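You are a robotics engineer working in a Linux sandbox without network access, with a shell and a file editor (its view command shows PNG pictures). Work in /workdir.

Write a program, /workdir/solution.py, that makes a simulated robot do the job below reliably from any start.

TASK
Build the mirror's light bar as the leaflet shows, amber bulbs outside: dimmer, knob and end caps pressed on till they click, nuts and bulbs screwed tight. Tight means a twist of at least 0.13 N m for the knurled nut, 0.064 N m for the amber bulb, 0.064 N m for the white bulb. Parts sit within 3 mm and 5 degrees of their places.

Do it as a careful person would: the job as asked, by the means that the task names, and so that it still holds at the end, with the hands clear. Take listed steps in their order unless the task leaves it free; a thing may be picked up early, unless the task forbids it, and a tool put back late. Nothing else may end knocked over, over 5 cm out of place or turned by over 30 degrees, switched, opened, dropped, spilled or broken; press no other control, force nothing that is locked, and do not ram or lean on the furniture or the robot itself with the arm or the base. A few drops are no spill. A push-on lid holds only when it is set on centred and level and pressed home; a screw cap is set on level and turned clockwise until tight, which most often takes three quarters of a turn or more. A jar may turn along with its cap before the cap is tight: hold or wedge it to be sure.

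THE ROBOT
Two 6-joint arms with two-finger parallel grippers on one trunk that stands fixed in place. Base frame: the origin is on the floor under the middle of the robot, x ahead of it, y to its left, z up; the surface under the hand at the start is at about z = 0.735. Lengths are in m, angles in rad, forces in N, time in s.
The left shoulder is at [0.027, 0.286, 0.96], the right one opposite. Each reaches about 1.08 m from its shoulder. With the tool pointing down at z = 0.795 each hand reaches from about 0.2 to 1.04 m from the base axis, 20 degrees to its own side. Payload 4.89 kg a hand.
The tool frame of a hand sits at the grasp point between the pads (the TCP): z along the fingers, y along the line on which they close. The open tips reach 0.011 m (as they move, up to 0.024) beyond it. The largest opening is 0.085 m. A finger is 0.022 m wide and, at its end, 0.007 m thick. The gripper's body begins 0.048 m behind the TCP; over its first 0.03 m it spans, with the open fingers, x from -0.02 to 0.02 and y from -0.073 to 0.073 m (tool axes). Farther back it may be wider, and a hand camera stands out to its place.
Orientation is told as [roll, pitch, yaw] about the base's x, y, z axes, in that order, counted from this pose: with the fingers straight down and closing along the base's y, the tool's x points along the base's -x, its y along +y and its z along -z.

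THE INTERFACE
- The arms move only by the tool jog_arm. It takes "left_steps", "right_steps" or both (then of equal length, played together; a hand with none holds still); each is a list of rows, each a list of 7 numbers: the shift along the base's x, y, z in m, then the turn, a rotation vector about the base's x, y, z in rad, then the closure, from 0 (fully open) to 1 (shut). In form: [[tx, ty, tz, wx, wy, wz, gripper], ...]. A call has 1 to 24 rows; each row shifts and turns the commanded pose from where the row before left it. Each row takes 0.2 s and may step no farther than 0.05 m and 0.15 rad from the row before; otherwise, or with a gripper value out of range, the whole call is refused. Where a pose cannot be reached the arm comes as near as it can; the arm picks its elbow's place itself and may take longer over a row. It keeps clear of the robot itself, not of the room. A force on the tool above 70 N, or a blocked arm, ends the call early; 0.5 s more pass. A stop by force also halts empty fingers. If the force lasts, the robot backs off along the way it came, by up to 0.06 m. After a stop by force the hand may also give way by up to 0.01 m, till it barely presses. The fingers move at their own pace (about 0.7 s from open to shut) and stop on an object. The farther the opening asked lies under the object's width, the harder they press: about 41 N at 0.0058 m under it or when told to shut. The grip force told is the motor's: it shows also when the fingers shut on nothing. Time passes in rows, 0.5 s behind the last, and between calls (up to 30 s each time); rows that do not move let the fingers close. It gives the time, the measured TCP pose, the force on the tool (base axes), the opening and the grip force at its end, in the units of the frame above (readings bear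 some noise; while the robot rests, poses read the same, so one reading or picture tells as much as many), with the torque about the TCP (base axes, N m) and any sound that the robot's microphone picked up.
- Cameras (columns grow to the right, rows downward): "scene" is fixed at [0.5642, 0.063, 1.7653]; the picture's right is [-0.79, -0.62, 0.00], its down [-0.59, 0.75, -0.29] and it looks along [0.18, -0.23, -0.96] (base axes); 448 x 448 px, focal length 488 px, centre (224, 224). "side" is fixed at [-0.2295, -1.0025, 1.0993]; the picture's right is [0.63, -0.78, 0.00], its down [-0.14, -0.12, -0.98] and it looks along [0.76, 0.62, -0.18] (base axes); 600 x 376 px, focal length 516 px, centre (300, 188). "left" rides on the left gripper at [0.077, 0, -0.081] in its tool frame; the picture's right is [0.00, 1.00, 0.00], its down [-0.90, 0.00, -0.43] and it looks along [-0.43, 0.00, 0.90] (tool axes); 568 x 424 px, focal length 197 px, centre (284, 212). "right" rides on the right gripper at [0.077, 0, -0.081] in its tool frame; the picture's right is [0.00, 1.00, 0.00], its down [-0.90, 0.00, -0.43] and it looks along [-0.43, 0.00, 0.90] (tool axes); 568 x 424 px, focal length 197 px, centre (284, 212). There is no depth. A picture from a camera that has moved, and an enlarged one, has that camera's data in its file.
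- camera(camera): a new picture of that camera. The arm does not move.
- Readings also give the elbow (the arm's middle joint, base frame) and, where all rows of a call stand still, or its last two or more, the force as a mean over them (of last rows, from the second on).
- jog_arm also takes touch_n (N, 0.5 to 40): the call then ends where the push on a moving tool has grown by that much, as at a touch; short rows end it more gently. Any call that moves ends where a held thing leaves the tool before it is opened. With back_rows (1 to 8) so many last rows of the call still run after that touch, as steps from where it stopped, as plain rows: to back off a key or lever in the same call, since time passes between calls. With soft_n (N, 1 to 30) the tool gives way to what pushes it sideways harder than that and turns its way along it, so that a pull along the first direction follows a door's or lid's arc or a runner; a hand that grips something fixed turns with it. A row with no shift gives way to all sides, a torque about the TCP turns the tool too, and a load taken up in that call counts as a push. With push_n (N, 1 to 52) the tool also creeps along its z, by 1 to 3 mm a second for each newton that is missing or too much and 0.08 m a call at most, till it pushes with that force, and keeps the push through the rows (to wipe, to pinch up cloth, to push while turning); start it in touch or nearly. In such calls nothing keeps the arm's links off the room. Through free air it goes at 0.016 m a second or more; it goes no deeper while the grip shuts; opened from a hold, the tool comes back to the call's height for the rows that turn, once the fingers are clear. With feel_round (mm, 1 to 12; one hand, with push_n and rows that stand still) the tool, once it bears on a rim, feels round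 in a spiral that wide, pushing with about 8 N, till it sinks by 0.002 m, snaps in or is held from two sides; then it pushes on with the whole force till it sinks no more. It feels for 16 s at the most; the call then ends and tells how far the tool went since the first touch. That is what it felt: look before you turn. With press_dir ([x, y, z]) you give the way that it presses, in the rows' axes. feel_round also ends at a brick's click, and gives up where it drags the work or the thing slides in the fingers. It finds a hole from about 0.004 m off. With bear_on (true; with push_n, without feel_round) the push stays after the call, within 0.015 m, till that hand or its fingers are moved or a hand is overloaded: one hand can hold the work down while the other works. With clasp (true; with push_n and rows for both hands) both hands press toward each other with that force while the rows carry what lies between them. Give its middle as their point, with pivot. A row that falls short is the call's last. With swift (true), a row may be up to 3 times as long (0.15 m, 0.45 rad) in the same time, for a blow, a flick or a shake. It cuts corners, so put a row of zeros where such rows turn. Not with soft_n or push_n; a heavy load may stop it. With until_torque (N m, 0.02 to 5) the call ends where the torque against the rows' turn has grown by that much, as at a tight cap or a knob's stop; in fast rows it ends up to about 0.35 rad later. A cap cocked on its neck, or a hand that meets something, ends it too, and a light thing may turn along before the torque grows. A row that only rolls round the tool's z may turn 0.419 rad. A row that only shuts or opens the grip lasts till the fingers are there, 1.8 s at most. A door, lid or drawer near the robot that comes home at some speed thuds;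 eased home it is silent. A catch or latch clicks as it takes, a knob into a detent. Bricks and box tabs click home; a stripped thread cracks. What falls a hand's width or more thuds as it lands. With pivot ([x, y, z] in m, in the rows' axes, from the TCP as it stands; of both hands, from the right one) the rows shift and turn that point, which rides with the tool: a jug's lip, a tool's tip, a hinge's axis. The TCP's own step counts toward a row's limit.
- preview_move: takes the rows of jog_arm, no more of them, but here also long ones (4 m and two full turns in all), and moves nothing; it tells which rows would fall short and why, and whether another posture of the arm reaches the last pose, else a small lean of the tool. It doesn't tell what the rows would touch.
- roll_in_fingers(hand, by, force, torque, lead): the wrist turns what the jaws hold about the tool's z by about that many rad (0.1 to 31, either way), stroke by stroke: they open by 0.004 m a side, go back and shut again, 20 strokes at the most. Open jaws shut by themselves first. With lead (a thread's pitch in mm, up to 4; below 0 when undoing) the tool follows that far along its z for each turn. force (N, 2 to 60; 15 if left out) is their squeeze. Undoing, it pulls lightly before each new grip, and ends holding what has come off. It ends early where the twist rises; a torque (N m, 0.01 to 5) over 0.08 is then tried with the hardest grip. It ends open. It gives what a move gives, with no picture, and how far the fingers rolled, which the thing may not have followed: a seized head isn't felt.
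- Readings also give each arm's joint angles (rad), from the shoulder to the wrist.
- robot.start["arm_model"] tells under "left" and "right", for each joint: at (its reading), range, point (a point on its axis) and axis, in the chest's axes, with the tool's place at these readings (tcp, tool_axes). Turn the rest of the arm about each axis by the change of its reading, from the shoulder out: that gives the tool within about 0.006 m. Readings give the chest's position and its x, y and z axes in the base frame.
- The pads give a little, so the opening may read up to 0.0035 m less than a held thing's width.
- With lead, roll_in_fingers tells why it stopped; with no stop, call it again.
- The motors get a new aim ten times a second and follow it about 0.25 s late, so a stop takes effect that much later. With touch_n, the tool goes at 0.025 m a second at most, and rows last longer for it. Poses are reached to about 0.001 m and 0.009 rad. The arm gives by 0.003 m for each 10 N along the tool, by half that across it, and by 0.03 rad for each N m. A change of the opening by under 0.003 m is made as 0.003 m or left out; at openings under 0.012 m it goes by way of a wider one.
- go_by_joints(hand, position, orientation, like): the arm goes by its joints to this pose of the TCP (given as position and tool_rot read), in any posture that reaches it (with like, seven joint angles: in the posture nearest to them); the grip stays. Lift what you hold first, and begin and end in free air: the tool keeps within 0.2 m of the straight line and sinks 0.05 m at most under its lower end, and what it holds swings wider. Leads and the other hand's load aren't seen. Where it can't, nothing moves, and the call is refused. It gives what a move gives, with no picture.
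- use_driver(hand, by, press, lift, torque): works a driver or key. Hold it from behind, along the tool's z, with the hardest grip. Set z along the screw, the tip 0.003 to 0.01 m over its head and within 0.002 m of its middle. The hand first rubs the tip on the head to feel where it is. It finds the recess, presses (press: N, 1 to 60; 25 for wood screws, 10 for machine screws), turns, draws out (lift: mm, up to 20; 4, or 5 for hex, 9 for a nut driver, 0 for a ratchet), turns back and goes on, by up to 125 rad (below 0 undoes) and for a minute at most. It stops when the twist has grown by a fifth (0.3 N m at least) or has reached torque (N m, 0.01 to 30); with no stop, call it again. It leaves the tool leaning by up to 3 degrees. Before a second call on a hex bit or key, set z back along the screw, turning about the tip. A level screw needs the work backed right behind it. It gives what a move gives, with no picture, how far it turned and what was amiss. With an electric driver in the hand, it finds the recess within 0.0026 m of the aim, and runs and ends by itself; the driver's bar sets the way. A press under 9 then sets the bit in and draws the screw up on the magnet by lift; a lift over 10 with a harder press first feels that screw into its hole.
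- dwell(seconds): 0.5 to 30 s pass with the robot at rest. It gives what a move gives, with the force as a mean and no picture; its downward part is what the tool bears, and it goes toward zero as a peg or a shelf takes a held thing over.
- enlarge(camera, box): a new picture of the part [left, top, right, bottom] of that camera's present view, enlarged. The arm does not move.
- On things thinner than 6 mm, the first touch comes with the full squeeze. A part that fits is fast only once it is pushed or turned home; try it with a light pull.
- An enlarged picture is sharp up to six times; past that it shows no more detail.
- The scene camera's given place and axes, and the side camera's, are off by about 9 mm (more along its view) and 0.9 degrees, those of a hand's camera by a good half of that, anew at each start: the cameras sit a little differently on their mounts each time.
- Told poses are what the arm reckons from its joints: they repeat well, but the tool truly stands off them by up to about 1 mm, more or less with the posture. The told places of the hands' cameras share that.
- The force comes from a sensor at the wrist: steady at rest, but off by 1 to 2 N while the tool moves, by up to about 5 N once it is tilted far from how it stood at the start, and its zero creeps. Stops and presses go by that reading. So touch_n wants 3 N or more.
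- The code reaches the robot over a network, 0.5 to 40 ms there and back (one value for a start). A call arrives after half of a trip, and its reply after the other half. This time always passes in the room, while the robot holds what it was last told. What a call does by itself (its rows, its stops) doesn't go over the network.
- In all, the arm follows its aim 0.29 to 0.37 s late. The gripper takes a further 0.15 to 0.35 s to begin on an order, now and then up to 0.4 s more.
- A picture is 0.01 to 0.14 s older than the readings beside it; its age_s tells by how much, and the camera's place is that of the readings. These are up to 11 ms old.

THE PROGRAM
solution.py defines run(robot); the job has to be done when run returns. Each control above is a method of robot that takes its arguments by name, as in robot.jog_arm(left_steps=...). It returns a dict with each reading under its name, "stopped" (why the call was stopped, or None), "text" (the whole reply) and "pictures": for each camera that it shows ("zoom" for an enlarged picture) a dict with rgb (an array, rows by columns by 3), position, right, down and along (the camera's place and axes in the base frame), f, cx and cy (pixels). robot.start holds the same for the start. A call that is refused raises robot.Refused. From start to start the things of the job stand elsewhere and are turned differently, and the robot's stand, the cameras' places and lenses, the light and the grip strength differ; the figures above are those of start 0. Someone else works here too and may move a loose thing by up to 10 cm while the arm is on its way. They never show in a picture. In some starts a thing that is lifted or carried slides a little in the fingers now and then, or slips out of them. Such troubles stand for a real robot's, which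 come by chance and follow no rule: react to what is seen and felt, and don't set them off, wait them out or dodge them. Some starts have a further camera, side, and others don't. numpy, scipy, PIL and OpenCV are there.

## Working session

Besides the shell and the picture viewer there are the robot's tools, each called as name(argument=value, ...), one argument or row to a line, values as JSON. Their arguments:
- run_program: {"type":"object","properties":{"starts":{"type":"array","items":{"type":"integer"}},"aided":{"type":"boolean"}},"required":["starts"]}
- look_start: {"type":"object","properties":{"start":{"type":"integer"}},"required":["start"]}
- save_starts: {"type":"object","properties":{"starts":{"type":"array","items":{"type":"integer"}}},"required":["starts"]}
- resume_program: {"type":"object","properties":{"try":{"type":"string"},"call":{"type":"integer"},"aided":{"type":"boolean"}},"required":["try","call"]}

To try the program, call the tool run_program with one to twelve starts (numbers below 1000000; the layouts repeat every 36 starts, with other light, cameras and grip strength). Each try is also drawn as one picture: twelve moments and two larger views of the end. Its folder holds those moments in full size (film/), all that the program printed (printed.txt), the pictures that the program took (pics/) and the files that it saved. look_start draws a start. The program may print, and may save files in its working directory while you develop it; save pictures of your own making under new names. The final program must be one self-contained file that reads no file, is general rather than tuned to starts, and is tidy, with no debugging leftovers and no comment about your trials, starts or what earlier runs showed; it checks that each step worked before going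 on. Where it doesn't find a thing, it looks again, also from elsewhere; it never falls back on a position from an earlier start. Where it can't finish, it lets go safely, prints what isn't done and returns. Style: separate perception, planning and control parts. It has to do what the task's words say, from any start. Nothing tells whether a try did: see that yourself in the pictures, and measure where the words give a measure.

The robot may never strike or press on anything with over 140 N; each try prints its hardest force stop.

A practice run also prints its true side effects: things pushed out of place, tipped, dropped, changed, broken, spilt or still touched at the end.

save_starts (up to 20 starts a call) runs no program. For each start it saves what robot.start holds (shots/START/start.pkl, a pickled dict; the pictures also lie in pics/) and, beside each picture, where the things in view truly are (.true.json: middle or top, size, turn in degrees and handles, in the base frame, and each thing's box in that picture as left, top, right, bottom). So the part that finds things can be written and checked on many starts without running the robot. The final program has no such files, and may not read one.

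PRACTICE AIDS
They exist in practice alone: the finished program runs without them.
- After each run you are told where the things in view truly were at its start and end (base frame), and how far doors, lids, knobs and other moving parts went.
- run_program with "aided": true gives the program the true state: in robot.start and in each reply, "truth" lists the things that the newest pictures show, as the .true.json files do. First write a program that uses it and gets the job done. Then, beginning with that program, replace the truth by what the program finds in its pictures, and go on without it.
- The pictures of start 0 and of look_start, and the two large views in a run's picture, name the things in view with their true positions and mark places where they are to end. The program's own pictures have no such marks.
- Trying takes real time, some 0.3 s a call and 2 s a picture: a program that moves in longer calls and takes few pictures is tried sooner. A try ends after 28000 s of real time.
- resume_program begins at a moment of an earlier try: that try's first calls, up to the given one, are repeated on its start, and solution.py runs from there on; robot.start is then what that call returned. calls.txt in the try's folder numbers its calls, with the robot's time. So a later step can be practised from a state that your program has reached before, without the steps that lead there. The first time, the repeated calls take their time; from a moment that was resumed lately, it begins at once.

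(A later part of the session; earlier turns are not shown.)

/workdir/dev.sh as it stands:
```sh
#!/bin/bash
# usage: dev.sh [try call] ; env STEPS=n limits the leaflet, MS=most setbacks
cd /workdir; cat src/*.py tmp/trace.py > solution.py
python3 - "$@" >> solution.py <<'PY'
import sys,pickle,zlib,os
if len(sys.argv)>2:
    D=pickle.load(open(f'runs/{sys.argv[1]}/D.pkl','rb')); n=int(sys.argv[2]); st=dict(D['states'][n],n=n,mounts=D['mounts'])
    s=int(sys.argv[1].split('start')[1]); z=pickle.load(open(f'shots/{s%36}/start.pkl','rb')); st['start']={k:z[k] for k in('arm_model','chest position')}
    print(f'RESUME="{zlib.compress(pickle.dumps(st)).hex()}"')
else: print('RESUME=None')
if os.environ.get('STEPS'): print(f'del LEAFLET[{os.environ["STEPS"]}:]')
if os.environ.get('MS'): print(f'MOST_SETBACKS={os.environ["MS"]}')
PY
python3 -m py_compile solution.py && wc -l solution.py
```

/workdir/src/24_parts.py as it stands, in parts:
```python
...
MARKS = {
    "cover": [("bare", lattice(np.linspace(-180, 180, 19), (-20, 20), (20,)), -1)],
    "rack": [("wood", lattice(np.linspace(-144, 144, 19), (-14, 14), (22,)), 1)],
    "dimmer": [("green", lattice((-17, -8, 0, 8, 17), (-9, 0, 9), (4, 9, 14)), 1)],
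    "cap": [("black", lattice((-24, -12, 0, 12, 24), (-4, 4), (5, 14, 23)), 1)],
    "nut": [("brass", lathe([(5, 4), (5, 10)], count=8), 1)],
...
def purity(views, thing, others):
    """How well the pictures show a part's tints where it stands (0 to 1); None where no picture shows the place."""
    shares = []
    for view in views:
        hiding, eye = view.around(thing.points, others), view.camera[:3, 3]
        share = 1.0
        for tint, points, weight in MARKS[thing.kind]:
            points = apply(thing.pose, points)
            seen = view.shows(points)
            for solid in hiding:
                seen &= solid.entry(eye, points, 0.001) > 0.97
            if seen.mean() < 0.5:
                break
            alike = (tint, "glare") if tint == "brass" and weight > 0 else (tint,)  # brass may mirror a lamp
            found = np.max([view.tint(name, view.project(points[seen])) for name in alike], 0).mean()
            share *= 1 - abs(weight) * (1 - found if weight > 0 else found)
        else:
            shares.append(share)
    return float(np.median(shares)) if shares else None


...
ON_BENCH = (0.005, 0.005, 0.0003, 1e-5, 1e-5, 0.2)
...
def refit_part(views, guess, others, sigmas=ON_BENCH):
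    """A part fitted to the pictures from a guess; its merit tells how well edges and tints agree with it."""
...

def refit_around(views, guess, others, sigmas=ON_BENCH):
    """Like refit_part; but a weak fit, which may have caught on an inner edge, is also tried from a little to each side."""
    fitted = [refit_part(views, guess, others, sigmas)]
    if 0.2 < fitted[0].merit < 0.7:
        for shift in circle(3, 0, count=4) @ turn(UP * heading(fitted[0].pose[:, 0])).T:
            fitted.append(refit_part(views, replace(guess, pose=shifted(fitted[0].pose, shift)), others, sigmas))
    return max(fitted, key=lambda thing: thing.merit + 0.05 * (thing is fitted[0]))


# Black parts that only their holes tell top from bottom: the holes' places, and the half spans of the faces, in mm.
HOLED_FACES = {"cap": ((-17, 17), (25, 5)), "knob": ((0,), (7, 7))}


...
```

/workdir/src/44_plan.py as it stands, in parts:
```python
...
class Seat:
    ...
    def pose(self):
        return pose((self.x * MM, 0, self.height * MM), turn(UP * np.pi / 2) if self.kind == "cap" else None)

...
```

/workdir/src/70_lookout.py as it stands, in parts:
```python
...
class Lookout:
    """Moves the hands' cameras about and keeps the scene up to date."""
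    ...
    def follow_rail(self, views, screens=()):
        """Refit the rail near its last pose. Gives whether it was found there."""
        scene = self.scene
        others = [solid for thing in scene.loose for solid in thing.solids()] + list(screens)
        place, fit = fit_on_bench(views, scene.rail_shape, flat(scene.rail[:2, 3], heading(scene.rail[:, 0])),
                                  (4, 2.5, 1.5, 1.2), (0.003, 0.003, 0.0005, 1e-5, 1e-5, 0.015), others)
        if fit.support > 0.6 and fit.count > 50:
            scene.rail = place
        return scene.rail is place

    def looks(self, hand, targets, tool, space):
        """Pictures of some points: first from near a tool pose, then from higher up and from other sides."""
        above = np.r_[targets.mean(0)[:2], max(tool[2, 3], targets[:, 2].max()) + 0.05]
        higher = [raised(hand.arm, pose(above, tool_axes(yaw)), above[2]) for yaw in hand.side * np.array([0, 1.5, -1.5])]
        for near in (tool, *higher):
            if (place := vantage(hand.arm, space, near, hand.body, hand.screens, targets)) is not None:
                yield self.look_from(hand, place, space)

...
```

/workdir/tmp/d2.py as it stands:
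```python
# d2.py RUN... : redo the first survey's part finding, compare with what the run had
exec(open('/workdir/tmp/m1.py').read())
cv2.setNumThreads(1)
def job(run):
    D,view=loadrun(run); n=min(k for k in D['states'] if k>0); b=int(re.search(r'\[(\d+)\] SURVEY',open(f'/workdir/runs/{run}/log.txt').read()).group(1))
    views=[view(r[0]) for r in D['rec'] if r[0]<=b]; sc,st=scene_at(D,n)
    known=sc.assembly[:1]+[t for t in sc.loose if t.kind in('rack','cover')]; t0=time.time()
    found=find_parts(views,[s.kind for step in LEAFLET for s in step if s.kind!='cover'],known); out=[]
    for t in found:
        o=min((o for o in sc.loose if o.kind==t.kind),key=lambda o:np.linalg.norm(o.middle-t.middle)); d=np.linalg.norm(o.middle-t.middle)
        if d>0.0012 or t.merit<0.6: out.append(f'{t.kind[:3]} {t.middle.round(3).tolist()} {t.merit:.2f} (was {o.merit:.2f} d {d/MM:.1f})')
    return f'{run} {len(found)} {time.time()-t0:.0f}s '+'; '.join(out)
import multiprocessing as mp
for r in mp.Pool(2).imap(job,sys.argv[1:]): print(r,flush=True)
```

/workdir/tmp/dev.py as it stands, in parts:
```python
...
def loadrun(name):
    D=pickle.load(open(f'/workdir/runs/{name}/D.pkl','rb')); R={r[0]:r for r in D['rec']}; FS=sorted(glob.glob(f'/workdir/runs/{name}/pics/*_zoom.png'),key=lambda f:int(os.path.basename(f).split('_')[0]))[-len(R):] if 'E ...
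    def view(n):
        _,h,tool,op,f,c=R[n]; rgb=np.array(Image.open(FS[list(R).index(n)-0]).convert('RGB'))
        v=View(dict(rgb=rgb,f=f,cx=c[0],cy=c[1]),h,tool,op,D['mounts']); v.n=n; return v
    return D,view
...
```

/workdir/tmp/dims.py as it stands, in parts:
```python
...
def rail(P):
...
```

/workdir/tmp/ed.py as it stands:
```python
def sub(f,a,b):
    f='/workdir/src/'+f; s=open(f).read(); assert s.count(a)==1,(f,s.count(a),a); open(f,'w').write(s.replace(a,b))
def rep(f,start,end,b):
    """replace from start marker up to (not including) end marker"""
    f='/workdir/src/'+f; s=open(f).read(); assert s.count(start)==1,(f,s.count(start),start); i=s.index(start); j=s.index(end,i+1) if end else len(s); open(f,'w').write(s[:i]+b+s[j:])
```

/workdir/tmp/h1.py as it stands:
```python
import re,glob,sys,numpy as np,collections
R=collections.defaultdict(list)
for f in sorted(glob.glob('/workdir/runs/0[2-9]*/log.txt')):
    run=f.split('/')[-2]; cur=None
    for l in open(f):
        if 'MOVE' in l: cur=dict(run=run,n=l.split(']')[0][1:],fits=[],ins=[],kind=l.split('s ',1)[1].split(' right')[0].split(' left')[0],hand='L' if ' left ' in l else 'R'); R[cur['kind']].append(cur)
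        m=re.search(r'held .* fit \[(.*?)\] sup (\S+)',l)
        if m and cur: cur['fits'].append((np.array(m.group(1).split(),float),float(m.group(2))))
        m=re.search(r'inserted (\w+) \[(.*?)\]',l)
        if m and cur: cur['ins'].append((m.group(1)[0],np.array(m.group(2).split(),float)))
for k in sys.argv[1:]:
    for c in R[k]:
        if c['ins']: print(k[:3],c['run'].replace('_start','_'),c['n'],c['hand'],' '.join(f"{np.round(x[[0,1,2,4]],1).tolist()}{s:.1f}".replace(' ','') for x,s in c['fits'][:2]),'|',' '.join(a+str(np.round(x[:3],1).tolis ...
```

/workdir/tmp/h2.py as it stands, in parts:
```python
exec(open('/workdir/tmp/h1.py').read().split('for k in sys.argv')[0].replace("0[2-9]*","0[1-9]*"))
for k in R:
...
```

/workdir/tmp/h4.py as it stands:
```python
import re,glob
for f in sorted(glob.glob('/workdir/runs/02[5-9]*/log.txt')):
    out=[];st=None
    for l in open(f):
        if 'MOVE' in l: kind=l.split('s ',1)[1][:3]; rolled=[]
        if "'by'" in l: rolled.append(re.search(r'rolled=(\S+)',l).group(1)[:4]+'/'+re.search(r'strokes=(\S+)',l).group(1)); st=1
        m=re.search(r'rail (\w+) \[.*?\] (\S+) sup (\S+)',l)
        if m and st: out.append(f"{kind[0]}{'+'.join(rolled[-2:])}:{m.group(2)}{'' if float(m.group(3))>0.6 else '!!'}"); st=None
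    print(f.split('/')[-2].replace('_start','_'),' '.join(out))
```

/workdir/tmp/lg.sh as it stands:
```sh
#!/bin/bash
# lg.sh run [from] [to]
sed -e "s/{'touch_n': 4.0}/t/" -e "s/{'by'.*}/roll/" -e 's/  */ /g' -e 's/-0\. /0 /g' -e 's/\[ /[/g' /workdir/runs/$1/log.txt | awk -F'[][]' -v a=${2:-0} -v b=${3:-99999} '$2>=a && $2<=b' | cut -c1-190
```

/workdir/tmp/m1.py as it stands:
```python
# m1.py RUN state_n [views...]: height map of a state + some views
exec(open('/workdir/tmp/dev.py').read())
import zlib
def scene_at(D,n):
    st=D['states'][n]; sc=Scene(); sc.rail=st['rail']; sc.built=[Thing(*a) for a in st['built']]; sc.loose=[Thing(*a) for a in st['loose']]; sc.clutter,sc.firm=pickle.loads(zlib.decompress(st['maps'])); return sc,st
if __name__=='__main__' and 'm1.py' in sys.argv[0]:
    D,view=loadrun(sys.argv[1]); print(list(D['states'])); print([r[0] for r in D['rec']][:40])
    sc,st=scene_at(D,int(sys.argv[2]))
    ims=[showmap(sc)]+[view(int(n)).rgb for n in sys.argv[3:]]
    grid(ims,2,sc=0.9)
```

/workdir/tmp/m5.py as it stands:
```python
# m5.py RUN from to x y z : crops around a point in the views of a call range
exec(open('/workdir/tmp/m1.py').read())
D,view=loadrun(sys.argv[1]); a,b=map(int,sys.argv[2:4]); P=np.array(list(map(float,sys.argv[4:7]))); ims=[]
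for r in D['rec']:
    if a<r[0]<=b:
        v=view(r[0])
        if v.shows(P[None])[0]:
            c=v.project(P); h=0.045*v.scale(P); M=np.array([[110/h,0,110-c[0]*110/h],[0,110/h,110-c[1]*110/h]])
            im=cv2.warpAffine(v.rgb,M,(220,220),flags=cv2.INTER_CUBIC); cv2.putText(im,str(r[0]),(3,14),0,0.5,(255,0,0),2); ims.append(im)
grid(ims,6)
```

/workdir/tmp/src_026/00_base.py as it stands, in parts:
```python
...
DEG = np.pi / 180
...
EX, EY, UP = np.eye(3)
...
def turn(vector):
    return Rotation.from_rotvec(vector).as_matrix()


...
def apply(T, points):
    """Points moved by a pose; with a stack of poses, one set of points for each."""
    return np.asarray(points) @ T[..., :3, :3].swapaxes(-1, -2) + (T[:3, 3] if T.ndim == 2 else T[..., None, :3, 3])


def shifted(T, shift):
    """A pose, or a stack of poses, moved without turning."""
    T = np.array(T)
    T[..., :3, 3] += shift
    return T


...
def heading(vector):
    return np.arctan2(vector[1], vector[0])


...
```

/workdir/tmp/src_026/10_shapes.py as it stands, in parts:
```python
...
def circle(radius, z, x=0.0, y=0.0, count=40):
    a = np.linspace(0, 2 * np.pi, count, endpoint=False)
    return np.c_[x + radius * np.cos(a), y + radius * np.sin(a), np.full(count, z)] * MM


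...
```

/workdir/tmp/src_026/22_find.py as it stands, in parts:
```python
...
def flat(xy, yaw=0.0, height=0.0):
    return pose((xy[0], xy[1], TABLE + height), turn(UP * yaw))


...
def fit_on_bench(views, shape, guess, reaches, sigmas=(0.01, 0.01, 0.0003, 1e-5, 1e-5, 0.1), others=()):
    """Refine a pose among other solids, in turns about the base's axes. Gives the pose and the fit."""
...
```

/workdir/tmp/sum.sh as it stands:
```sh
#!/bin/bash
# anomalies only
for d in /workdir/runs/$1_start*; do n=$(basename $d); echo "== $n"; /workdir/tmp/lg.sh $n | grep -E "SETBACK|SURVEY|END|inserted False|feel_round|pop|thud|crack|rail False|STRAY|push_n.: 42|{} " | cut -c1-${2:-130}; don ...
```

View /workdir/tmp/g1.png

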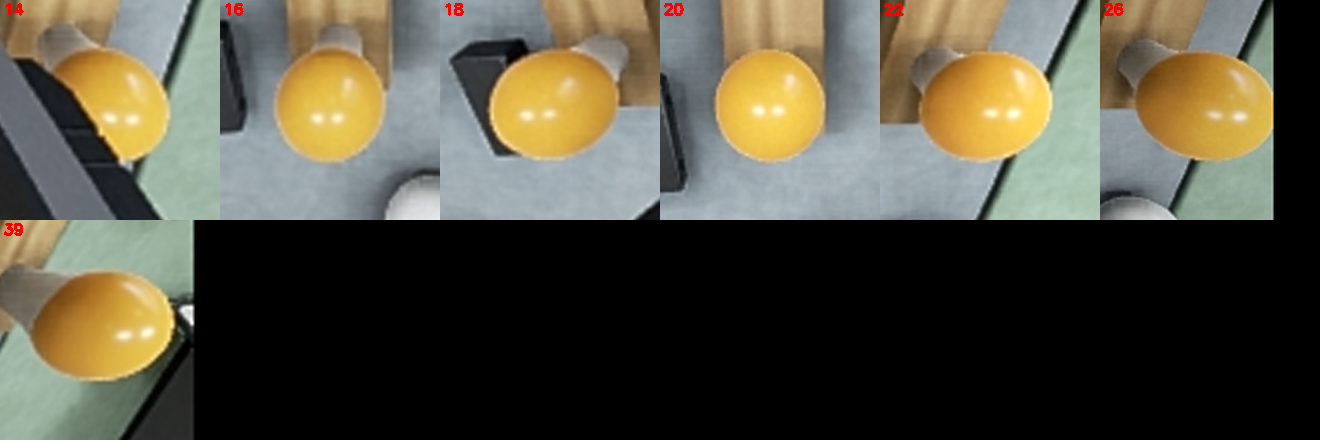

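```bash
cd /workdir && cat > tmp/e1.py <<'E'
exec(open('/workdir/tmp/ed.py').read())
sub('24_parts.py','''    shares = []
    for view in views:
''','''    shares, marks = [], MARKS[thing.kind]
    if "bulb" in thing.kind and thing.upright:
        marks = marks[:1]  # the globe hides the neck
    for view in views:
''')
sub('24_parts.py','''        for tint, points, weight in MARKS[thing.kind]:
            points = apply(thing.pose, points)''','''        for tint, points, weight in marks:
            points = apply(thing.pose, points)''')
E
python3 tmp/e1.py; python3 tmp/d1.py 026_start15 40 cap 0.907 0.186 90 1;  python3 tmp/m5.py 026_start15 0 40 0.907 0.186 0.743
```

```text
[3, 5, 7, 9, 11, 14, 16, 18, 20, 22, 24, 26, 28, 30, 34, 36, 38, 40] 4
[0.908 0.194 0.743] False overl False pur 0.8844444155693054 fit [0.9062 0.1936 0.7435] 0.4 [1.0, 0.86, 0.87, -1, 0.97, 0.8]
[0.926 0.19  0.743] False overl False pur 0.6676470637321472 fit [0.9209 0.1792 0.7435] 0.35 [0.83, 0.88, 0.85, -1, 0.68, 0.82]
[0.906 0.188 0.749] True overl False pur 0.9535948038101196 fit [0.9021 0.1824 0.749 ] 0.21 [0.92, 0.86, 0.99, 0.97, -1, 0.88]
[0.926 0.188 0.749] True overl False pur 0.6067712306976318 fit [0.9169 0.1895 0.749 ] 0.24 [0.57, 0.73, 0.7, 0.37, 0.66, 0.73]
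true start: [0.9063 0.1861 0.7433] 0.73 [1.0, 0.99, 1.0, -1, 1.0, 1.0] 0.7355769230769231
[]
```

View /workdir/tmp/g1.png

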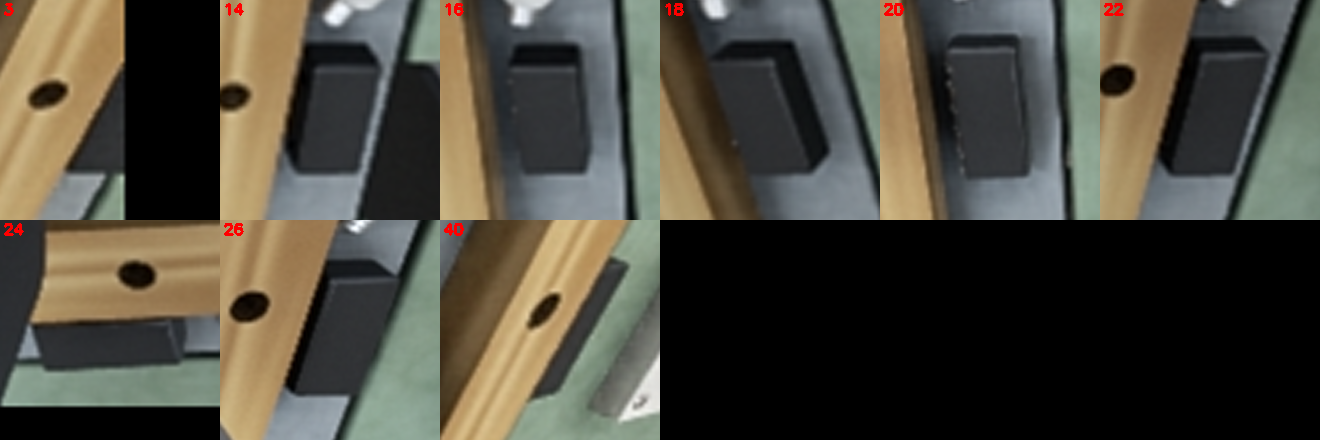

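```bash
cd /workdir && cat > tmp/e1.py <<'E'
exec(open('/workdir/tmp/ed.py').read())
rep('24_parts.py','def refit_around','# Black parts that only','''def refit_around(views, guess, others, sigmas=ON_BENCH):
    """Like refit_part; but a weak fit may have caught on a wrong edge, so it is also tried from a little to each side."""
    best = refit_part(views, guess, others, sigmas)
    for distance in (3, 7):
        if 0.2 < best.merit < 0.65:
            shifts = circle(distance, 0, count=4) @ turn(UP * heading(best.pose[:, 0])).T
            tries = [refit_part(views, replace(best, pose=shifted(best.pose, shift)), others, sigmas) for shift in shifts]
            best = max([best] + tries, key=lambda thing: thing.merit + 0.05 * (thing is best))
    return best


''')
rep('70_lookout.py','''        place, fit = fit_on_bench(views, scene.rail_shape''','    def looks','''        last = flat(scene.rail[:2, 3], heading(scene.rail[:, 0]))
        for wider, far in (((), 1), ((12, 10, 8, 6), 4)):
            place, fit = fit_on_bench(views, scene.rail_shape, last, (*wider, 4, 2.5, 1.5, 1.2),
                                      (0.003 * far, 0.003 * far, 0.0005, 1e-5, 1e-5, 0.015 * far), others)
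            if fit.support > 0.6 and fit.count > 50:
                scene.rail = place
                return True
        return False

''')
E
python3 tmp/e1.py; python3 tmp/d2.py 026_start15 027_start22 027_start17  027_start20; cat > tmp/d4.py <<'E'
exec(open('/workdir/tmp/m1.py').read())
for run,state,ns in (('027_start20',409,(429,440,442,444)),('027_start17',390,(415,))):
    D,view=loadrun(run); k=max(k for k in D['states'] if k<=state+10); sc,st=scene_at(D,k); r0=sc.rail
    for n in ns:
        sc.rail=r0; lo=Lookout({},sc); print(run,k,n,lo.follow_rail([view(n)]),sc.rail[:2,3].round(4),round(heading(sc.rail[:,0])/DEG,2))
E
python3 tmp/d4.py
```

```text
026_start15 18 55s cap [0.906, 0.186, 0.743] 0.73 (was 0.96 d 583.6); dim [0.712, -0.515, 0.75] 0.68 (was 0.68 d 803.9)
027_start22 18 56s sle [0.656, -0.185, 0.746] 0.83 (was 0.92 d 74.8); dim [0.588, -0.318, 0.75] 0.72 (was 0.72 d 348.9)
027_start17 18 61s dim [0.691, -0.451, 0.75] 0.83 (was 0.83 d 641.7); amb [0.957, 0.022, 0.757] 0.58 (was 0.58 d 0.0); amb [0.705, 0.088, 0.758] 0.56 (was 0.56 d 0.0); cap [0.779, -0.023, 0.749] 0.48 (was 0.87 d 589.4)
027_start20 18 58s dim [0.93, -0.524, 0.75] 0.87 (was 0.87 d 634.5)
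027_start20 409 429 True [ 0.7072 -0.2045] 79.9
027_start20 409 440 False [ 0.7225 -0.2037] 85.89
027_start20 409 442 False [ 0.7225 -0.2037] 85.89
027_start20 409 444 False [ 0.7225 -0.2037] 85.89
027_start17 397 415 True [ 0.7801 -0.2717] 88.18
```

```bash
cd /workdir && MS=5 ./dev.sh; rm -rf tmp/src_028; cp -r src tmp/src_028; df -h . | tail -1; du -sh runs
```

```text
2343 solution.py
/dev/vda        252G  3.5G   78G   5% /
1.9G	runs
```

run_program(
  starts=[24,25,26,27,28,29],
)

```text
start 24: the program ran to its end; ended at 1766 s after 556 calls; force stops 0; side effects: none; picture: runs/028_start24/film.png
truly, at the start (base frame, m): lamp rail middle [0.729, -0.126, 0.77], turned -83.0 degrees; steel cover middle [0.878, -0.164, 0.748], turned 97.0 degrees; brass rosette middle [0.601, 0.053, 0.74], turned -31.0 degrees; lamp sleeve middle [0.559, -0.426, 0.746], turned -95.0 degrees; brass rosette middle [0.533, -0.055, 0.74], turned -30.0 degrees; lamp sleeve middle [0.708, -0.417, 0.746], turned 10.0 degrees; brass rosette middle [0.612, -0.035, 0.74], turned 2.0 degrees; lamp sleeve middle [0.883, -0.396, 0.746], turned -56.0 degrees; brass rosette middle [0.62, -0.127, 0.74], turned 48.0 degrees; lamp sleeve middle [0.736, -0.493, 0.746], turned -175.0 degrees; dimmer module middle [0.551, -0.541, 0.75], turned 88.0 degrees; knurled nut middle [0.628, -0.407, 0.743], turned -21.0 degrees; end cap middle [0.894, 0.063, 0.743], turned 84.0 degrees; knurled nut middle [0.589, -0.21, 0.743], turned 73.0 degrees; end cap middle [0.545, -0.268, 0.743], turned -174.0 degrees; dimmer knob middle [0.676, -0.474, 0.743], turned 113.0 degrees
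truly, at the end (base frame, m): lamp rail middle [0.745, -0.123, 0.77], turned -89.0 degrees; steel cover middle [0.745, -0.123, 0.763], turned 91.0 degrees; brass rosette middle [0.742, 0.019, 0.781], turned -7.0 degrees; lamp sleeve middle [0.745, -0.171, 0.797], turned -156.0 degrees; brass rosette middle [0.745, -0.171, 0.781], turned -16.0 degrees; lamp sleeve middle [0.744, -0.076, 0.797], turned 26.0 degrees; brass rosette middle [0.744, -0.076, 0.781], turned -30.0 degrees; lamp sleeve middle [0.742, 0.019, 0.797], turned 50.0 degrees; brass rosette middle [0.748, -0.265, 0.781], turned -58.0 degrees; lamp sleeve middle [0.747, -0.265, 0.797], turned -115.0 degrees; dimmer module middle [0.745, -0.123, 0.77], turned 91.0 degrees; knurled nut middle [0.747, -0.218, 0.784], turned 64.0 degrees; end cap middle [0.741, 0.074, 0.764], turned 91.0 degrees; knurled nut middle [0.743, -0.029, 0.784], turned -13.0 degrees; end cap middle [0.749, -0.321, 0.764], turned 91.0 degrees; dimmer knob middle [0.746, -0.123, 0.787], turned -35.0 degrees
Setback: the rosette is not between the fingers.
The light bar is built.

start 25: the program ran to its end; ended at 1874 s after 600 calls; force stops 0; side effects: none; picture: runs/028_start25/film.png
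truly, at the start (base frame, m): lamp rail middle [0.725, -0.03, 0.77], turned -89.0 degrees; steel cover middle [0.814, -0.051, 0.748], turned -91.0 degrees; brass rosette middle [0.634, 0.071, 0.74], turned -33.0 degrees; lamp sleeve middle [0.687, -0.29, 0.746], turned 65.0 degrees; brass rosette middle [0.531, 0.079, 0.74], turned 63.0 degrees; lamp sleeve middle [0.859, -0.346, 0.746], turned -22.0 degrees; brass rosette middle [0.551, -0.046, 0.74], turned 110.0 degrees; lamp sleeve middle [1.003, -0.294, 0.746], turned 153.0 degrees; brass rosette middle [0.766, -0.335, 0.74], turned -36.0 degrees; lamp sleeve middle [0.633, -0.216, 0.746], turned -103.0 degrees; dimmer module middle [0.576, -0.149, 0.75], turned -61.0 degrees; knurled nut middle [0.637, -0.112, 0.743], turned 109.0 degrees; end cap middle [0.942, 0.234, 0.743], turned 149.0 degrees; knurled nut middle [0.629, -0.05, 0.743], turned 146.0 degrees; end cap middle [0.881, -0.231, 0.743], turned -18.0 degrees; dimmer knob middle [0.945, -0.293, 0.743], turned 1.0 degrees
truly, at the end (base frame, m): lamp rail middle [0.727, -0.032, 0.77], turned -89.0 degrees; steel cover middle [0.726, -0.032, 0.763], turned -89.0 degrees; brass rosette middle [0.726, 0.016, 0.781], turned 54.0 degrees; lamp sleeve middle [0.726, 0.016, 0.797], turned 138.0 degrees; brass rosette middle [0.725, 0.111, 0.781], turned 0.0 degrees; lamp sleeve middle [0.728, -0.174, 0.797], turned 40.0 degrees; brass rosette middle [0.727, -0.079, 0.781], turned -11.0 degrees; lamp sleeve middle [0.727, -0.079, 0.797], turned 107.0 degrees; brass rosette middle [0.728, -0.174, 0.781], turned 74.0 degrees; lamp sleeve middle [0.725, 0.111, 0.797], turned -162.0 degrees; dimmer module middle [0.727, -0.032, 0.77], turned -89.0 degrees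; knurled nut middle [0.728, -0.127, 0.784], turned 89.0 degrees; end cap middle [0.724, 0.166, 0.764], turned -89.0 degrees; knurled nut middle [0.725, 0.063, 0.784], turned 35.0 degrees; end cap middle [0.729, -0.229, 0.764], turned -89.0 degrees; dimmer knob middle [0.727, -0.032, 0.787], turned -31.0 degrees
Setback: the dimmer is not where it was.
Setback: the dimmer is not between the fingers.
The light bar is built.

start 26: the program ran to its end; ended at 1503 s after 462 calls; force stops 0; side effects: none; picture: runs/028_start26/film.png
truly, at the start (base frame, m): lamp rail middle [0.72, -0.233, 0.77], turned -93.0 degrees; steel cover middle [0.833, -0.191, 0.748], turned -90.0 degrees; brass rosette middle [0.899, 0.102, 0.74], turned -175.0 degrees; lamp sleeve middle [0.542, -0.5, 0.746], turned -163.0 degrees; brass rosette middle [0.624, -0.103, 0.74], turned -107.0 degrees; lamp sleeve middle [0.619, -0.524, 0.746], turned 54.0 degrees; brass rosette middle [0.526, -0.004, 0.74], turned 124.0 degrees; lamp sleeve middle [0.639, -0.227, 0.746], turned -156.0 degrees; brass rosette middle [0.565, -0.217, 0.74], turned -43.0 degrees; lamp sleeve middle [0.843, -0.547, 0.746], turned -147.0 degrees; dimmer module middle [0.627, -0.325, 0.75], turned 122.0 degrees; knurled nut middle [0.63, -0.442, 0.743], turned 32.0 degrees; end cap middle [0.858, 0.034, 0.749], turned -91.0 degrees; knurled nut middle [0.526, -0.387, 0.743], turned -51.0 degrees; end cap middle [0.819, -0.425, 0.749], turned -122.0 degrees; dimmer knob middle [0.889, -0.458, 0.743], turned -164.0 degrees
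truly, at the end (base frame, m): lamp rail middle [0.72, -0.23, 0.77], turned -93.0 degrees; steel cover middle [0.721, -0.231, 0.763], turned -93.0 degrees; brass rosette middle [0.727, -0.088, 0.781], turned 120.0 degrees; lamp sleeve middle [0.722, -0.182, 0.797], turned -122.0 degrees; brass rosette middle [0.718, -0.277, 0.781], turned -140.0 degrees; lamp sleeve middle [0.717, -0.277, 0.797], turned 79.0 degrees; brass rosette middle [0.723, -0.182, 0.781], turned 164.0 degrees; lamp sleeve middle [0.727, -0.088, 0.797], turned -8.0 degrees; brass rosette middle [0.713, -0.372, 0.781], turned -119.0 degrees; lamp sleeve middle [0.714, -0.373, 0.797], turned -61.0 degrees; dimmer module middle [0.721, -0.23, 0.77], turned 87.0 degrees; knurled nut middle [0.715, -0.325, 0.784], turned 120.0 degrees; end cap middle [0.73, -0.033, 0.764], turned -93.0 degrees; knurled nut middle [0.725, -0.135, 0.784], turned -2.0 degrees; end cap middle [0.71, -0.428, 0.764], turned 87.0 degrees; dimmer knob middle [0.721, -0.23, 0.787], turned -49.0 degrees
The light bar is built.

start 27: the program ran to its end; ended at 1487 s after 558 calls; force stops 0; side effects: none; picture: runs/028_start27/film.png
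truly, at the start (base frame, m): lamp rail middle [0.735, -0.11, 0.77], turned -93.0 degrees; steel cover middle [0.828, -0.107, 0.748], turned -88.0 degrees; brass rosette middle [0.631, 0.011, 0.74], turned -128.0 degrees; lamp sleeve middle [0.515, -0.167, 0.746], turned 114.0 degrees; brass rosette middle [0.509, -0.29, 0.74], turned -105.0 degrees; lamp sleeve middle [0.647, -0.382, 0.746], turned 132.0 degrees; brass rosette middle [0.556, 0.073, 0.74], turned -85.0 degrees; lamp sleeve middle [0.547, -0.493, 0.746], turned -167.0 degrees; brass rosette middle [0.615, -0.241, 0.74], turned 112.0 degrees; lamp sleeve middle [1.034, -0.409, 0.746], turned 24.0 degrees; dimmer module middle [0.571, -0.369, 0.75], turned -42.0 degrees; knurled nut middle [0.651, -0.302, 0.743], turned 147.0 degrees; end cap middle [0.903, 0.004, 0.743], turned -170.0 degrees; knurled nut middle [0.703, -0.396, 0.743], turned 36.0 degrees; end cap middle [0.826, -0.378, 0.743], turned 170.0 degrees; dimmer knob middle [0.9, -0.406, 0.743], turned -159.0 degrees
truly, at the end (base frame, m): lamp rail middle [0.735, -0.112, 0.77], turned -92.0 degrees; steel cover middle [0.735, -0.111, 0.763], turned -92.0 degrees; brass rosette middle [0.736, -0.064, 0.781], turned -156.0 degrees; lamp sleeve middle [0.515, -0.167, 0.746], turned 114.0 degrees; brass rosette middle [0.771, -0.249, 0.758], turned -76.0 degrees; lamp sleeve middle [0.647, -0.382, 0.746], turned 132.0 degrees; brass rosette middle [0.741, 0.03, 0.781], turned 125.0 degrees; lamp sleeve middle [0.547, -0.493, 0.746], turned -167.0 degrees; brass rosette middle [0.734, -0.159, 0.781], turned 105.0 degrees; lamp sleeve middle [1.034, -0.409, 0.746], turned 24.0 degrees; dimmer module middle [0.736, -0.112, 0.77], turned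 88.0 degrees; knurled nut middle [0.739, -0.017, 0.784], turned 133.0 degrees; end cap middle [0.743, 0.085, 0.764], turned 87.0 degrees; knurled nut middle [0.732, -0.207, 0.784], turned 157.0 degrees; end cap middle [0.727, -0.309, 0.764], turned 88.0 degrees; dimmer knob middle [0.736, -0.112, 0.787], turned 73.0 degrees
Setback: the rosette is not between the fingers.
Setback: the rosette is not between the fingers.
Setback: the rosette is not between the fingers.
Setback: no way is found to bring the rosette at -142 mm.
Setback: no way is found to bring the rosette at -142 mm.
Setback: the rosette is not where it was.
Not done: the rosette at -142 mm, the sleeve at -142 mm, the sleeve at -48 mm, the sleeve at +48 mm, the sleeve at +142 mm, the amber bulb at -142 mm, the white bulb at -48 mm, the white bulb at +48 mm, the amber bulb at +142 mm.

start 28: the program ran to its end; ended at 1666 s after 523 calls; force stops 0; side effects: none; picture: runs/028_start28/film.png
truly, at the start (base frame, m): lamp rail middle [0.74, -0.205, 0.77], turned 89.0 degrees; steel cover middle [0.859, -0.178, 0.748], turned -96.0 degrees; brass rosette middle [0.564, 0.049, 0.74], turned -165.0 degrees; lamp sleeve middle [0.626, -0.308, 0.746], turned -87.0 degrees; brass rosette middle [0.55, -0.147, 0.74], turned -172.0 degrees; lamp sleeve middle [0.786, -0.46, 0.746], turned 124.0 degrees; brass rosette middle [0.544, -0.246, 0.74], turned -119.0 degrees; lamp sleeve middle [0.632, -0.403, 0.746], turned -104.0 degrees; brass rosette middle [0.622, -0.133, 0.74], turned -113.0 degrees; lamp sleeve middle [0.866, -0.484, 0.746], turned -36.0 degrees; dimmer module middle [0.595, -0.504, 0.75], turned -1.0 degrees; knurled nut middle [0.581, -0.315, 0.743], turned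 -105.0 degrees; end cap middle [0.731, 0.035, 0.749], turned -72.0 degrees; knurled nut middle [0.51, -0.397, 0.743], turned -119.0 degrees; end cap middle [0.706, -0.497, 0.743], turned -82.0 degrees; dimmer knob middle [0.568, -0.406, 0.743], turned -1.0 degrees
truly, at the end (base frame, m): lamp rail middle [0.71, -0.201, 0.77], turned 76.0 degrees; steel cover middle [0.711, -0.201, 0.763], turned -104.0 degrees; brass rosette middle [0.745, -0.063, 0.781], turned 163.0 degrees; lamp sleeve middle [0.746, -0.063, 0.797], turned 16.0 degrees; brass rosette middle [0.698, -0.247, 0.781], turned 27.0 degrees; lamp sleeve middle [0.698, -0.247, 0.797], turned 108.0 degrees; brass rosette middle [0.674, -0.339, 0.781], turned -108.0 degrees; lamp sleeve middle [0.722, -0.155, 0.797], turned -43.0 degrees; brass rosette middle [0.721, -0.155, 0.781], turned -52.0 degrees; lamp sleeve middle [0.674, -0.339, 0.797], turned -149.0 degrees; dimmer module middle [0.71, -0.201, 0.77], turned 76.0 degrees; knurled nut middle [0.733, -0.109, 0.784], turned -52.0 degrees; end cap middle [0.759, -0.01, 0.764], turned -104.0 degrees; knurled nut middle [0.686, -0.293, 0.784], turned 123.0 degrees; end cap middle [0.661, -0.393, 0.764], turned 76.0 degrees; dimmer knob middle [0.71, -0.202, 0.787], turned 75.0 degrees
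Setback: no way is found to bring the amber bulb at +142 mm.
The light bar is built.

start 29: the program ran to its end; ended at 1771 s after 549 calls; force stops 0; side effects: none; picture: runs/028_start29/film.png
truly, at the start (base frame, m): lamp rail middle [0.808, -0.12, 0.77], turned -90.0 degrees; steel cover middle [0.913, -0.113, 0.748], turned -88.0 degrees; brass rosette middle [0.673, 0.111, 0.74], turned 139.0 degrees; lamp sleeve middle [0.734, -0.44, 0.746], turned 27.0 degrees; brass rosette middle [0.643, 0.013, 0.74], turned -70.0 degrees; lamp sleeve middle [0.736, -0.313, 0.746], turned -95.0 degrees; brass rosette middle [0.729, -0.14, 0.74], turned 8.0 degrees; lamp sleeve middle [0.849, -0.412, 0.746], turned 127.0 degrees; brass rosette middle [0.732, 0.008, 0.74], turned 110.0 degrees; lamp sleeve middle [0.967, -0.42, 0.746], turned -62.0 degrees; dimmer module middle [0.658, -0.316, 0.75], turned -87.0 degrees; knurled nut middle [0.682, -0.221, 0.743], turned -70.0 degrees; end cap middle [0.913, 0.262, 0.743], turned -164.0 degrees; knurled nut middle [0.911, -0.354, 0.743], turned 145.0 degrees; end cap middle [0.973, -0.349, 0.743], turned -96.0 degrees; dimmer knob middle [0.985, -0.248, 0.743], turned -139.0 degrees
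truly, at the end (base frame, m): lamp rail middle [0.815, -0.119, 0.77], turned -98.0 degrees; steel cover middle [0.816, -0.118, 0.763], turned -98.0 degrees; brass rosette middle [0.837, 0.022, 0.781], turned -79.0 degrees; lamp sleeve middle [0.795, -0.259, 0.797], turned -38.0 degrees; brass rosette middle [0.822, -0.072, 0.781], turned -134.0 degrees; lamp sleeve middle [0.837, 0.022, 0.797], turned 35.0 degrees; brass rosette middle [0.794, -0.26, 0.781], turned 39.0 degrees; lamp sleeve middle [0.822, -0.072, 0.797], turned -138.0 degrees; brass rosette middle [0.808, -0.166, 0.781], turned 12.0 degrees; lamp sleeve middle [0.809, -0.166, 0.797], turned -133.0 degrees; dimmer module middle [0.816, -0.119, 0.77], turned -98.0 degrees; knurled nut middle [0.829, -0.025, 0.784], turned 6.0 degrees; end cap middle [0.787, -0.314, 0.764], turned 82.0 degrees; knurled nut middle [0.802, -0.213, 0.784], turned 4.0 degrees; end cap middle [0.844, 0.077, 0.764], turned 82.0 degrees; dimmer knob middle [0.816, -0.119, 0.787], turned -14.0 degrees
Setback: no way is found to bring the amber bulb at -142 mm.
The light bar is built.
```

```bash
cd /workdir; python3 tmp/h4.py | grep ^028; tmp/sum.sh 028 110 | grep -v "rail False"; tmp/lg.sh 028_start27 | awk '/MOVE.*rosette/{f=1} f' | grep -E "MOVE|SETB|STRAY|part|opening|SURVEY|{}|inserted" | cut -c1-130 | tail -42
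```

```text
028_24 n15.7/6+3.49/4:-0.11 n15.7/6+4.60/4:0.09 a17.2/7+1.37/3:-6.31 a17.9/7+0.66/2:-0.11 w17.9/7+0.66/2:-0.16 w18.1/7+0.48/2:0.16
028_25 n15.7/6+2.44/3:-0.2 n15.7/6+5.51/4:-0.39 a17.6/8:0.11 w17.9/7+0.66/2:0.12 a18.1/7+0.48/2:-0.28 w17.9/7+0.66/2:-0.07
028_26 n15.7/6+2.49/3:0.24 n15.7/6+2.39/3:-0.03 a18.1/7+0.50/2:0.07 w18.3/7+0.15/2:-0.17 w18.1/7+0.50/2:0.3 a18.5/7+0.33/2:0.24
028_27 n15.7/6+2.40/3:0.16 n15.7/6+2.40/3:0.07
028_28 n15.7/6+5.51/4:0.03 n15.7/6+3.15/4:0.09 w18.3/7+0.31/2:-0.17 w18.1/7+0.48/2:0.22 a18.5/7+0.14/2:0.24 a17.6/7+1.15/3:-13.05
028_29 n15.7/6+5.51/4:-0.23 n15.7/6+2.44/3:-0.38 w18.1/7+0.48/2:0.03 a18.6/7+0.0/2:-0.1 w17.1/6+1.39/3:-7.93 a18.3/7+0.31/2:0.1
== 028_start24
[39] SURVEY 273s [0.7295, -0.1259] 97.4 19 19 cov:0.94 rac:0.75 sle:0.98 kno:0.98 cap:0.95 sle:0.95 nut:0.94 w
[253] l {} z 68.2 F [0.3 0.1 0.2] op 0.034 the held thing left the tool stopped in row 5 (left hand)=the held 
[253] SETBACK the rosette is not between the fingers
[296] SURVEY 690s [0.7296, -0.1259] 97.4 12 12 rac:0.66 sle:0.95 sle:0.95 sle:0.94 whi:0.86 sle:0.86 amb:0.85 
[556] END 1162s
== 028_start25
[39] SURVEY 277s [0.7251, -0.0304] 90.9 19 19 cov:0.95 rac:0.97 sle:0.99 sle:0.99 kno:0.99 cap:0.98 cap:0.98 s
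[46] SETBACK the dimmer is not where it was
[89] SURVEY 385s [0.7252, -0.0305] 90.9 19 19 cov:0.94 rac:0.96 kno:0.99 sle:0.99 sle:0.98 cap:0.97 cap:0.96 n
[111] l {} z 71.1 F [0. 0.2 -0.4] op 0.0193 the held thing left the tool stopped in row 5 (left hand)=the held
[111] SETBACK the dimmer is not between the fingers
[156] SURVEY 503s [0.7251, -0.0304] 90.8 19 19 cov:0.96 rac:0.90 kno:0.99 sle:0.99 sle:0.98 cap:0.98 cap:0.97 
[528] l {'push_n': 8, 'feel_round': 5} z 127.3 F [1.4 -0.3 1.8] op 0.0436 it sank and bears again, or is held 
[600] END 1299s
== 028_start26
[40] SURVEY 274s [0.7201, -0.2335] 86.8 19 19 cov:0.89 rac:1.00 kno:0.99 sle:0.99 sle:0.96 ros:0.96 nut:0.93 c
[462] END 1049s
== 028_start27
[39] SURVEY 272s [0.7351, -0.1094] 87.4 19 19 cov:0.88 rac:0.83 cap:0.98 cap:0.98 kno:0.97 sle:0.96 nut:0.94 n
[203] r {} z 34.3 F [-0.3 2.3 11.9] op 0.0581 pop 
[206] r {} z 33.3 F [-0.8 1.3 -0.1] op 0.0651 snap 
[240] l {} z 103.0 F [-0.9 0.3 0.9] op 0.0381 the held thing left the tool stopped in row 5 (left hand)=the he
[240] SETBACK the rosette is not between the fingers
[283] SURVEY 662s [0.7356, -0.1111] 87.6 12 12 rac:0.88 sle:0.93 whi:0.89 whi:0.87 sle:0.82 ros:0.81 ros:0.79 
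[345] r {} z 111.3 F [-0.4 0.6 0.1] op 0.0371 the held thing left the tool stopped in row 6 (right hand)=the h
[345] SETBACK the rosette is not between the fingers
[387] SURVEY 780s [0.7355, -0.1112] 87.6 9 8 rac:0.80 sle:0.93 whi:0.90 ros:0.86 sle:0.78 sle:0.77 amb:0.74 am
[430] r {} z 130.6 F [-0.1 1. -1.1] op 0.0367 the held thing left the tool stopped in row 6 (right hand)=the h
[430] SETBACK the rosette is not between the fingers
[472] STRAY rosette None
[472] SURVEY 907s [0.7357, -0.1111] 87.6 9 8 rac:0.84 sle:0.95 whi:0.88 whi:0.87 sle:0.77 sle:0.76 amb:0.73 am
[472] SETBACK no way is found to bring the rosette at -142 mm
[510] STRAY rosette None
[510] SURVEY 984s [0.7354, -0.1109] 87.6 9 8 rac:0.82 whi:0.91 sle:0.91 whi:0.83 sle:0.82 amb:0.76 amb:0.74 sl
[510] SETBACK no way is found to bring the rosette at -142 mm
[549] STRAY rosette ([0.5564, -0.7716, 0.7432], [-0.51, 0.37, 0.78], 0.41)
[549] SURVEY 1058s [0.7356, -0.1111] 87.6 9 9 rac:0.85 sle:0.94 whi:0.92 amb:0.78 sle:0.77 sle:0.77 whi:0.75 a
[555] SETBACK the rosette is not where it was
[558] END 1073s
== 028_start28
[40] SURVEY 276s [0.7407, -0.2049] 88.7 19 18 cov:0.90 rac:0.22 kno:0.96 sle:0.95 sle:0.93 nut:0.92 cap:0.90 s
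[395] l {'push_n': 8, 'feel_round': 5} z 125.8 F [-1.4 -0.6 2.8] op 0.044 it sank and bears again, or is held 
[461] SETBACK no way is found to bring the amber bulb at +142 mm
[502] SURVEY 1012s [0.7427, -0.2032] 89.0 1 1 rac:0.67 amb:0.80
[523] END 1095s
== 028_start29
[39] SURVEY 271s [0.8074, -0.1198] 90.0 19 17 cov:0.88 rac:0.30 kno:0.99 sle:0.99 sle:0.98 sle:0.98 nut:0.97 c
[431] SETBACK no way is found to bring the amber bulb at -142 mm
[471] SURVEY 908s [0.8084, -0.12] 89.7 3 3 rac:0.48 amb:0.67 amb:0.60 whi:0.56
[549] END 1160s
[286] part rosette [-0.7 -0.4 0.1 0. 0 1.7] merit 0.64 sup 0.27
[289] opening -0.9 force 20.5
[296] inserted True [-0.1 -0.4 -0.3 -0.5 -0.2 -0.1]
[302] MOVE 685s rosette right at [0.591, -0.167] tilt 0,0 cost 0.1 -> the rosette at -48 mm
[305] part rosette [0.7 0.1 0.1 0. 0. -0.8] merit 0.75 sup 0.99
[308] opening -0.5 force 20.2
[315] inserted True [-0.1 -0.1 -0.2 0.1 0.2 -0.3]
[319] MOVE 704s rosette right at [0.556, 0.073] tilt 0,0 cost 0.1 -> the rosette at +142 mm
[323] part rosette [-1. -0.5 0. 0. 0 -1.2] merit 0.65 sup 0.32
[326] opening -0.9 force 20.7
[333] inserted True [0.3 -0.1 -0.1 0.2 0 -0.1]
[337] MOVE 720s rosette right at [0.509, -0.29] tilt 0,0 cost 0.0 -> the rosette at -142 mm
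[340] part rosette [0.6 0.3 0.1 0 0. -2. ] merit 0.67 sup 0.91
[343] opening -0.2 force 20.8
[345] r {} z 111.3 F [-0.4 0.6 0.1] op 0.0371 the held thing left the tool stopped in row 6 (right hand)=the held thing left the t
[345] SETBACK the rosette is not between the fingers
[387] SURVEY 780s [0.7355, -0.1112] 87.6 9 8 rac:0.80 sle:0.93 whi:0.90 ros:0.86 sle:0.78 sle:0.77 amb:0.74 amb:0.74 sle:0.70
[387] MOVE 783s rosette right at [0.67, -0.197] tilt 53,39 cost 9.6 -> [0.614, -0.168]
[391] part rosette [0.4 -1.3 0.1 0 0 -0.8] merit 0.73 sup 0.98
[394] opening -0.9 force 21.1
[401] MOVE 802s rosette left at [0.616, -0.164] tilt 37,53 cost 4.8 -> [0.616, -0.164]
[406] part rosette [3.9 -0.2 -0.5 0 0. 0 ] merit 0.73 sup 0.97
[406] MOVE 807s rosette left at [0.62, -0.164] tilt 45,45 cost 5.0 -> [0.616, -0.164]
[410] part rosette [-1.2 -1.7 0 0 0. 0.3] merit 0.68 sup 0.98
[413] opening -1.6 force 17.7
[420] MOVE 818s rosette right at [0.616, -0.164] tilt 0,0 cost 0.1 -> the rosette at -142 mm
[425] part rosette [0.5 0.8 0.1 0. 0 0.3] merit 0.68 sup 0.91
[428] opening -1.6 force 18.8
[430] r {} z 130.6 F [-0.1 1. -1.1] op 0.0367 the held thing left the tool stopped in row 6 (right hand)=the held thing left the t
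[430] SETBACK the rosette is not between the fingers
[472] STRAY rosette None
[472] SURVEY 907s [0.7357, -0.1111] 87.6 9 8 rac:0.84 sle:0.95 whi:0.88 whi:0.87 sle:0.77 sle:0.76 amb:0.73 amb:0.71 sle:0.68
[472] SETBACK no way is found to bring the rosette at -142 mm
[510] STRAY rosette None
[510] SURVEY 984s [0.7354, -0.1109] 87.6 9 8 rac:0.82 whi:0.91 sle:0.91 whi:0.83 sle:0.82 amb:0.76 amb:0.74 sle:0.73 sle:0.45
[510] SETBACK no way is found to bring the rosette at -142 mm
[549] STRAY rosette ([0.5564, -0.7716, 0.7432], [-0.51, 0.37, 0.78], 0.41)
[549] SURVEY 1058s [0.7356, -0.1111] 87.6 9 9 rac:0.85 sle:0.94 whi:0.92 amb:0.78 sle:0.77 sle:0.77 whi:0.75 amb:0.75 sle:0.69 ros
[549] MOVE 1060s rosette right at [0.556, -0.772] tilt 37,2 cost 2.8 -> [0.634, -0.152]
[553] part rosette [8.9 -5.9 0.1 0. 0. -6.4] merit 0.04 sup 0.14
[555] part rosette [0.4 2.9 0 0 0. -16.3] merit 0.10 sup 0.27
[555] SETBACK the rosette is not where it was
```

```bash
cd /workdir && tmp/lg.sh 028_start27 185 210 | cut -c1-110; python3 - <<'E'
exec(open('/workdir/tmp/h1.py').read().split('for k in sys.argv')[0].replace("0[2-9]*","02[6-9]*"))
for k in R:
    for c in R[k]:
        if any(abs(x[2])>1.8 and s>0.45 for x,s in c['fits']): print(k[:3],c['run'].replace('_start','_'),c['n'],c['hand'],' '.join(f"{np.round(x[[0,1,2,4]],1).tolist()}{s:.1f}".replace(' ','') for x,s in c['fits'][:3]),'|',' '.join(a+str(np.round(x[:3],1).tolist()).replace(' ','') for a,x in c['ins']))
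E
grep -n roll runs/028_start28/calls.txt | tail -3; tail -3 runs/028_start28/calls.txt; python3 tmp/m5.py 028_start27 431 472 0.771 -0.249 0.758
```

```text
[188] part cap [-0.9 0.6 -0.2 0. 0. -0.8] merit 0.48 sup 0.70
[190] r t z 25.4 F [-0.9 0.7 0.5] op 0.0721 
[190] feel err [0.1 0.1 0.5 -0.1 0.2 0 ]
[190] grip err [0.1 0.1 0.5 -0.1 0.2 0 ]
[191] opening 0.1 force 20.3
[194] held cap fit [-0.4 0.3 3. -0.2 -1.1 0. ] sup 0.82 n 85 spread [0.5 0.3 0.6 0.5 1.3 0.4]
[194] rail True [-2.2 -0.8 -0.2] -0.11 sup 0.96 n 109 [0.58 0.11]
[196] held cap fit [0 0.2 0. 0 -0.2 0 ] sup 0.75 n 80 spread [0.5 0.3 0.6 0.5 1.3 0.4]
[198] r t z 59.6 F [-0.5 0.1 0.4] op 0.0581 
[198] feel err [0.3 -0.3 -0.7 -0.1 0.3 0.3]
[200] r t z 43.8 F [0.8 0.6 1.8] op 0.0581 TOUCH stopped in row 5 (right hand)=the force on the tool changed b
[200] feel err [-0.2 0 3.5 0.1 0. -0.1]
[200] inserted True [-0.2 0. 0.5 0.1 0. -0.1]
[201] r {'push_n': 26} z 34.3 F [-6.4 -0.4 20.2] op 0.0581 snap 
[202] r {'push_n': 26} z 34.3 F [-4.1 0.1 24.9] op 0.0581 
[203] r {} z 34.3 F [-0.3 2.3 11.9] op 0.0581 pop 
[205] eased z 34.4 [-1.2 2.3 3.4]
[206] r {} z 33.3 F [-0.8 1.3 -0.1] op 0.0651 snap 
[209] rail True [0.2 -0.5 0.1] 0.18 sup 0.94 n 84 [0.59 0.1 ]
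[209] seated? [0 -0.2 -0.8 0.1 0.2 -0.1] 0.58
[209] MOVE 562s knob right at [0.9, -0.406] tilt 0,0 cost 0.0 -> the knob at +0 mm
dim 027_19 39 R [-0.2,-0.1,5.4,-0.1]0.7 | 
dim 028_27 39 R [0.3,-0.1,2.3,0.8]0.9 | 
cov 026_5 78 R [-0.1,-0.1,-3.4,0.1]0.8 [-0.2,-0.2,-0.7,0.0]0.8 | T[0.4,-0.1,2.8]
cov 027_18 91 R [-0.3,-0.3,0.1,-0.2]0.6 [-0.4,-0.2,2.7,-0.7]0.8 | T[-0.9,0.1,0.1]
cov 028_24 87 R [0.1,0.2,2.4,-1.0]0.7 [-0.1,0.3,3.5,1.2]0.9 | T[-0.0,0.3,0.6]
cap 026_10 273 R [1.4,-0.0,4.9,1.7]0.8 | 
cap 026_15 270 L [2.0,0.0,2.2,-0.8]1.0 | 
cap 026_5 148 R [0.0,0.0,2.9,-0.0]0.6 | 
cap 027_17 136 R [0.3,-0.0,2.4,2.3]1.0 | 
cap 027_17 236 R [-1.1,-0.1,-0.4,-2.7]0.9 [-0.3,0.1,-2.3,-0.2]0.5 | T[0.9,-1.7,0.5]
cap 027_18 182 R [0.3,0.1,2.7,0.1]0.8 | 
cap 028_24 197 R [-0.4,-0.3,3.0,-1.4]1.0 [-0.1,-0.2,0.1,-0.3]1.0 | T[0.2,-0.6,0.7]
cap 028_27 128 R [1.2,-0.1,2.2,4.2]1.0 | 
cap 028_27 146 R [-0.2,0.0,3.7,-0.8]0.9 [-0.1,0.0,0.1,-0.3]0.9 | T[-0.8,-0.0,-0.4]
cap 028_27 182 R [-0.4,0.3,3.0,-1.1]0.8 [-0.0,0.2,0.0,-0.2]0.8 | T[-0.2,0.0,0.5]
ros 027_19 285 L [0.6,-0.6,1.9,-0.4]0.9 [0.6,-0.6,1.9,-0.3]0.9 | T[0.2,-0.4,2.7]
sle 027_22 353 R [-0.1,0.3,0.5,-0.0]0.7 [-0.4,0.0,2.1,1.0]0.7 | T[0.4,0.5,0.4]
sle 028_24 420 R [-0.4,0.1,0.0,-0.2]0.9 [-0.1,-0.1,2.5,-0.2]0.5 | T[0.3,-0.5,-2.4]
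sle 028_28 359 R [-0.2,-0.3,2.6,-0.2]0.6 [0.2,-0.1,-2.4,-0.1]1.0 | T[0.1,0.3,-2.0]
amb 026_5 217 L [-1.4,-0.4,-2.8,-4.9]0.9 | 
458:458 1450.2 s roll_in_fingers
517:517 1630.1 s roll_in_fingers
518:518 1654.9 s roll_in_fingers
521 1658.2 s enlarge
522 1664.6 s jog_arm
523 1665.9 s jog_arm
```

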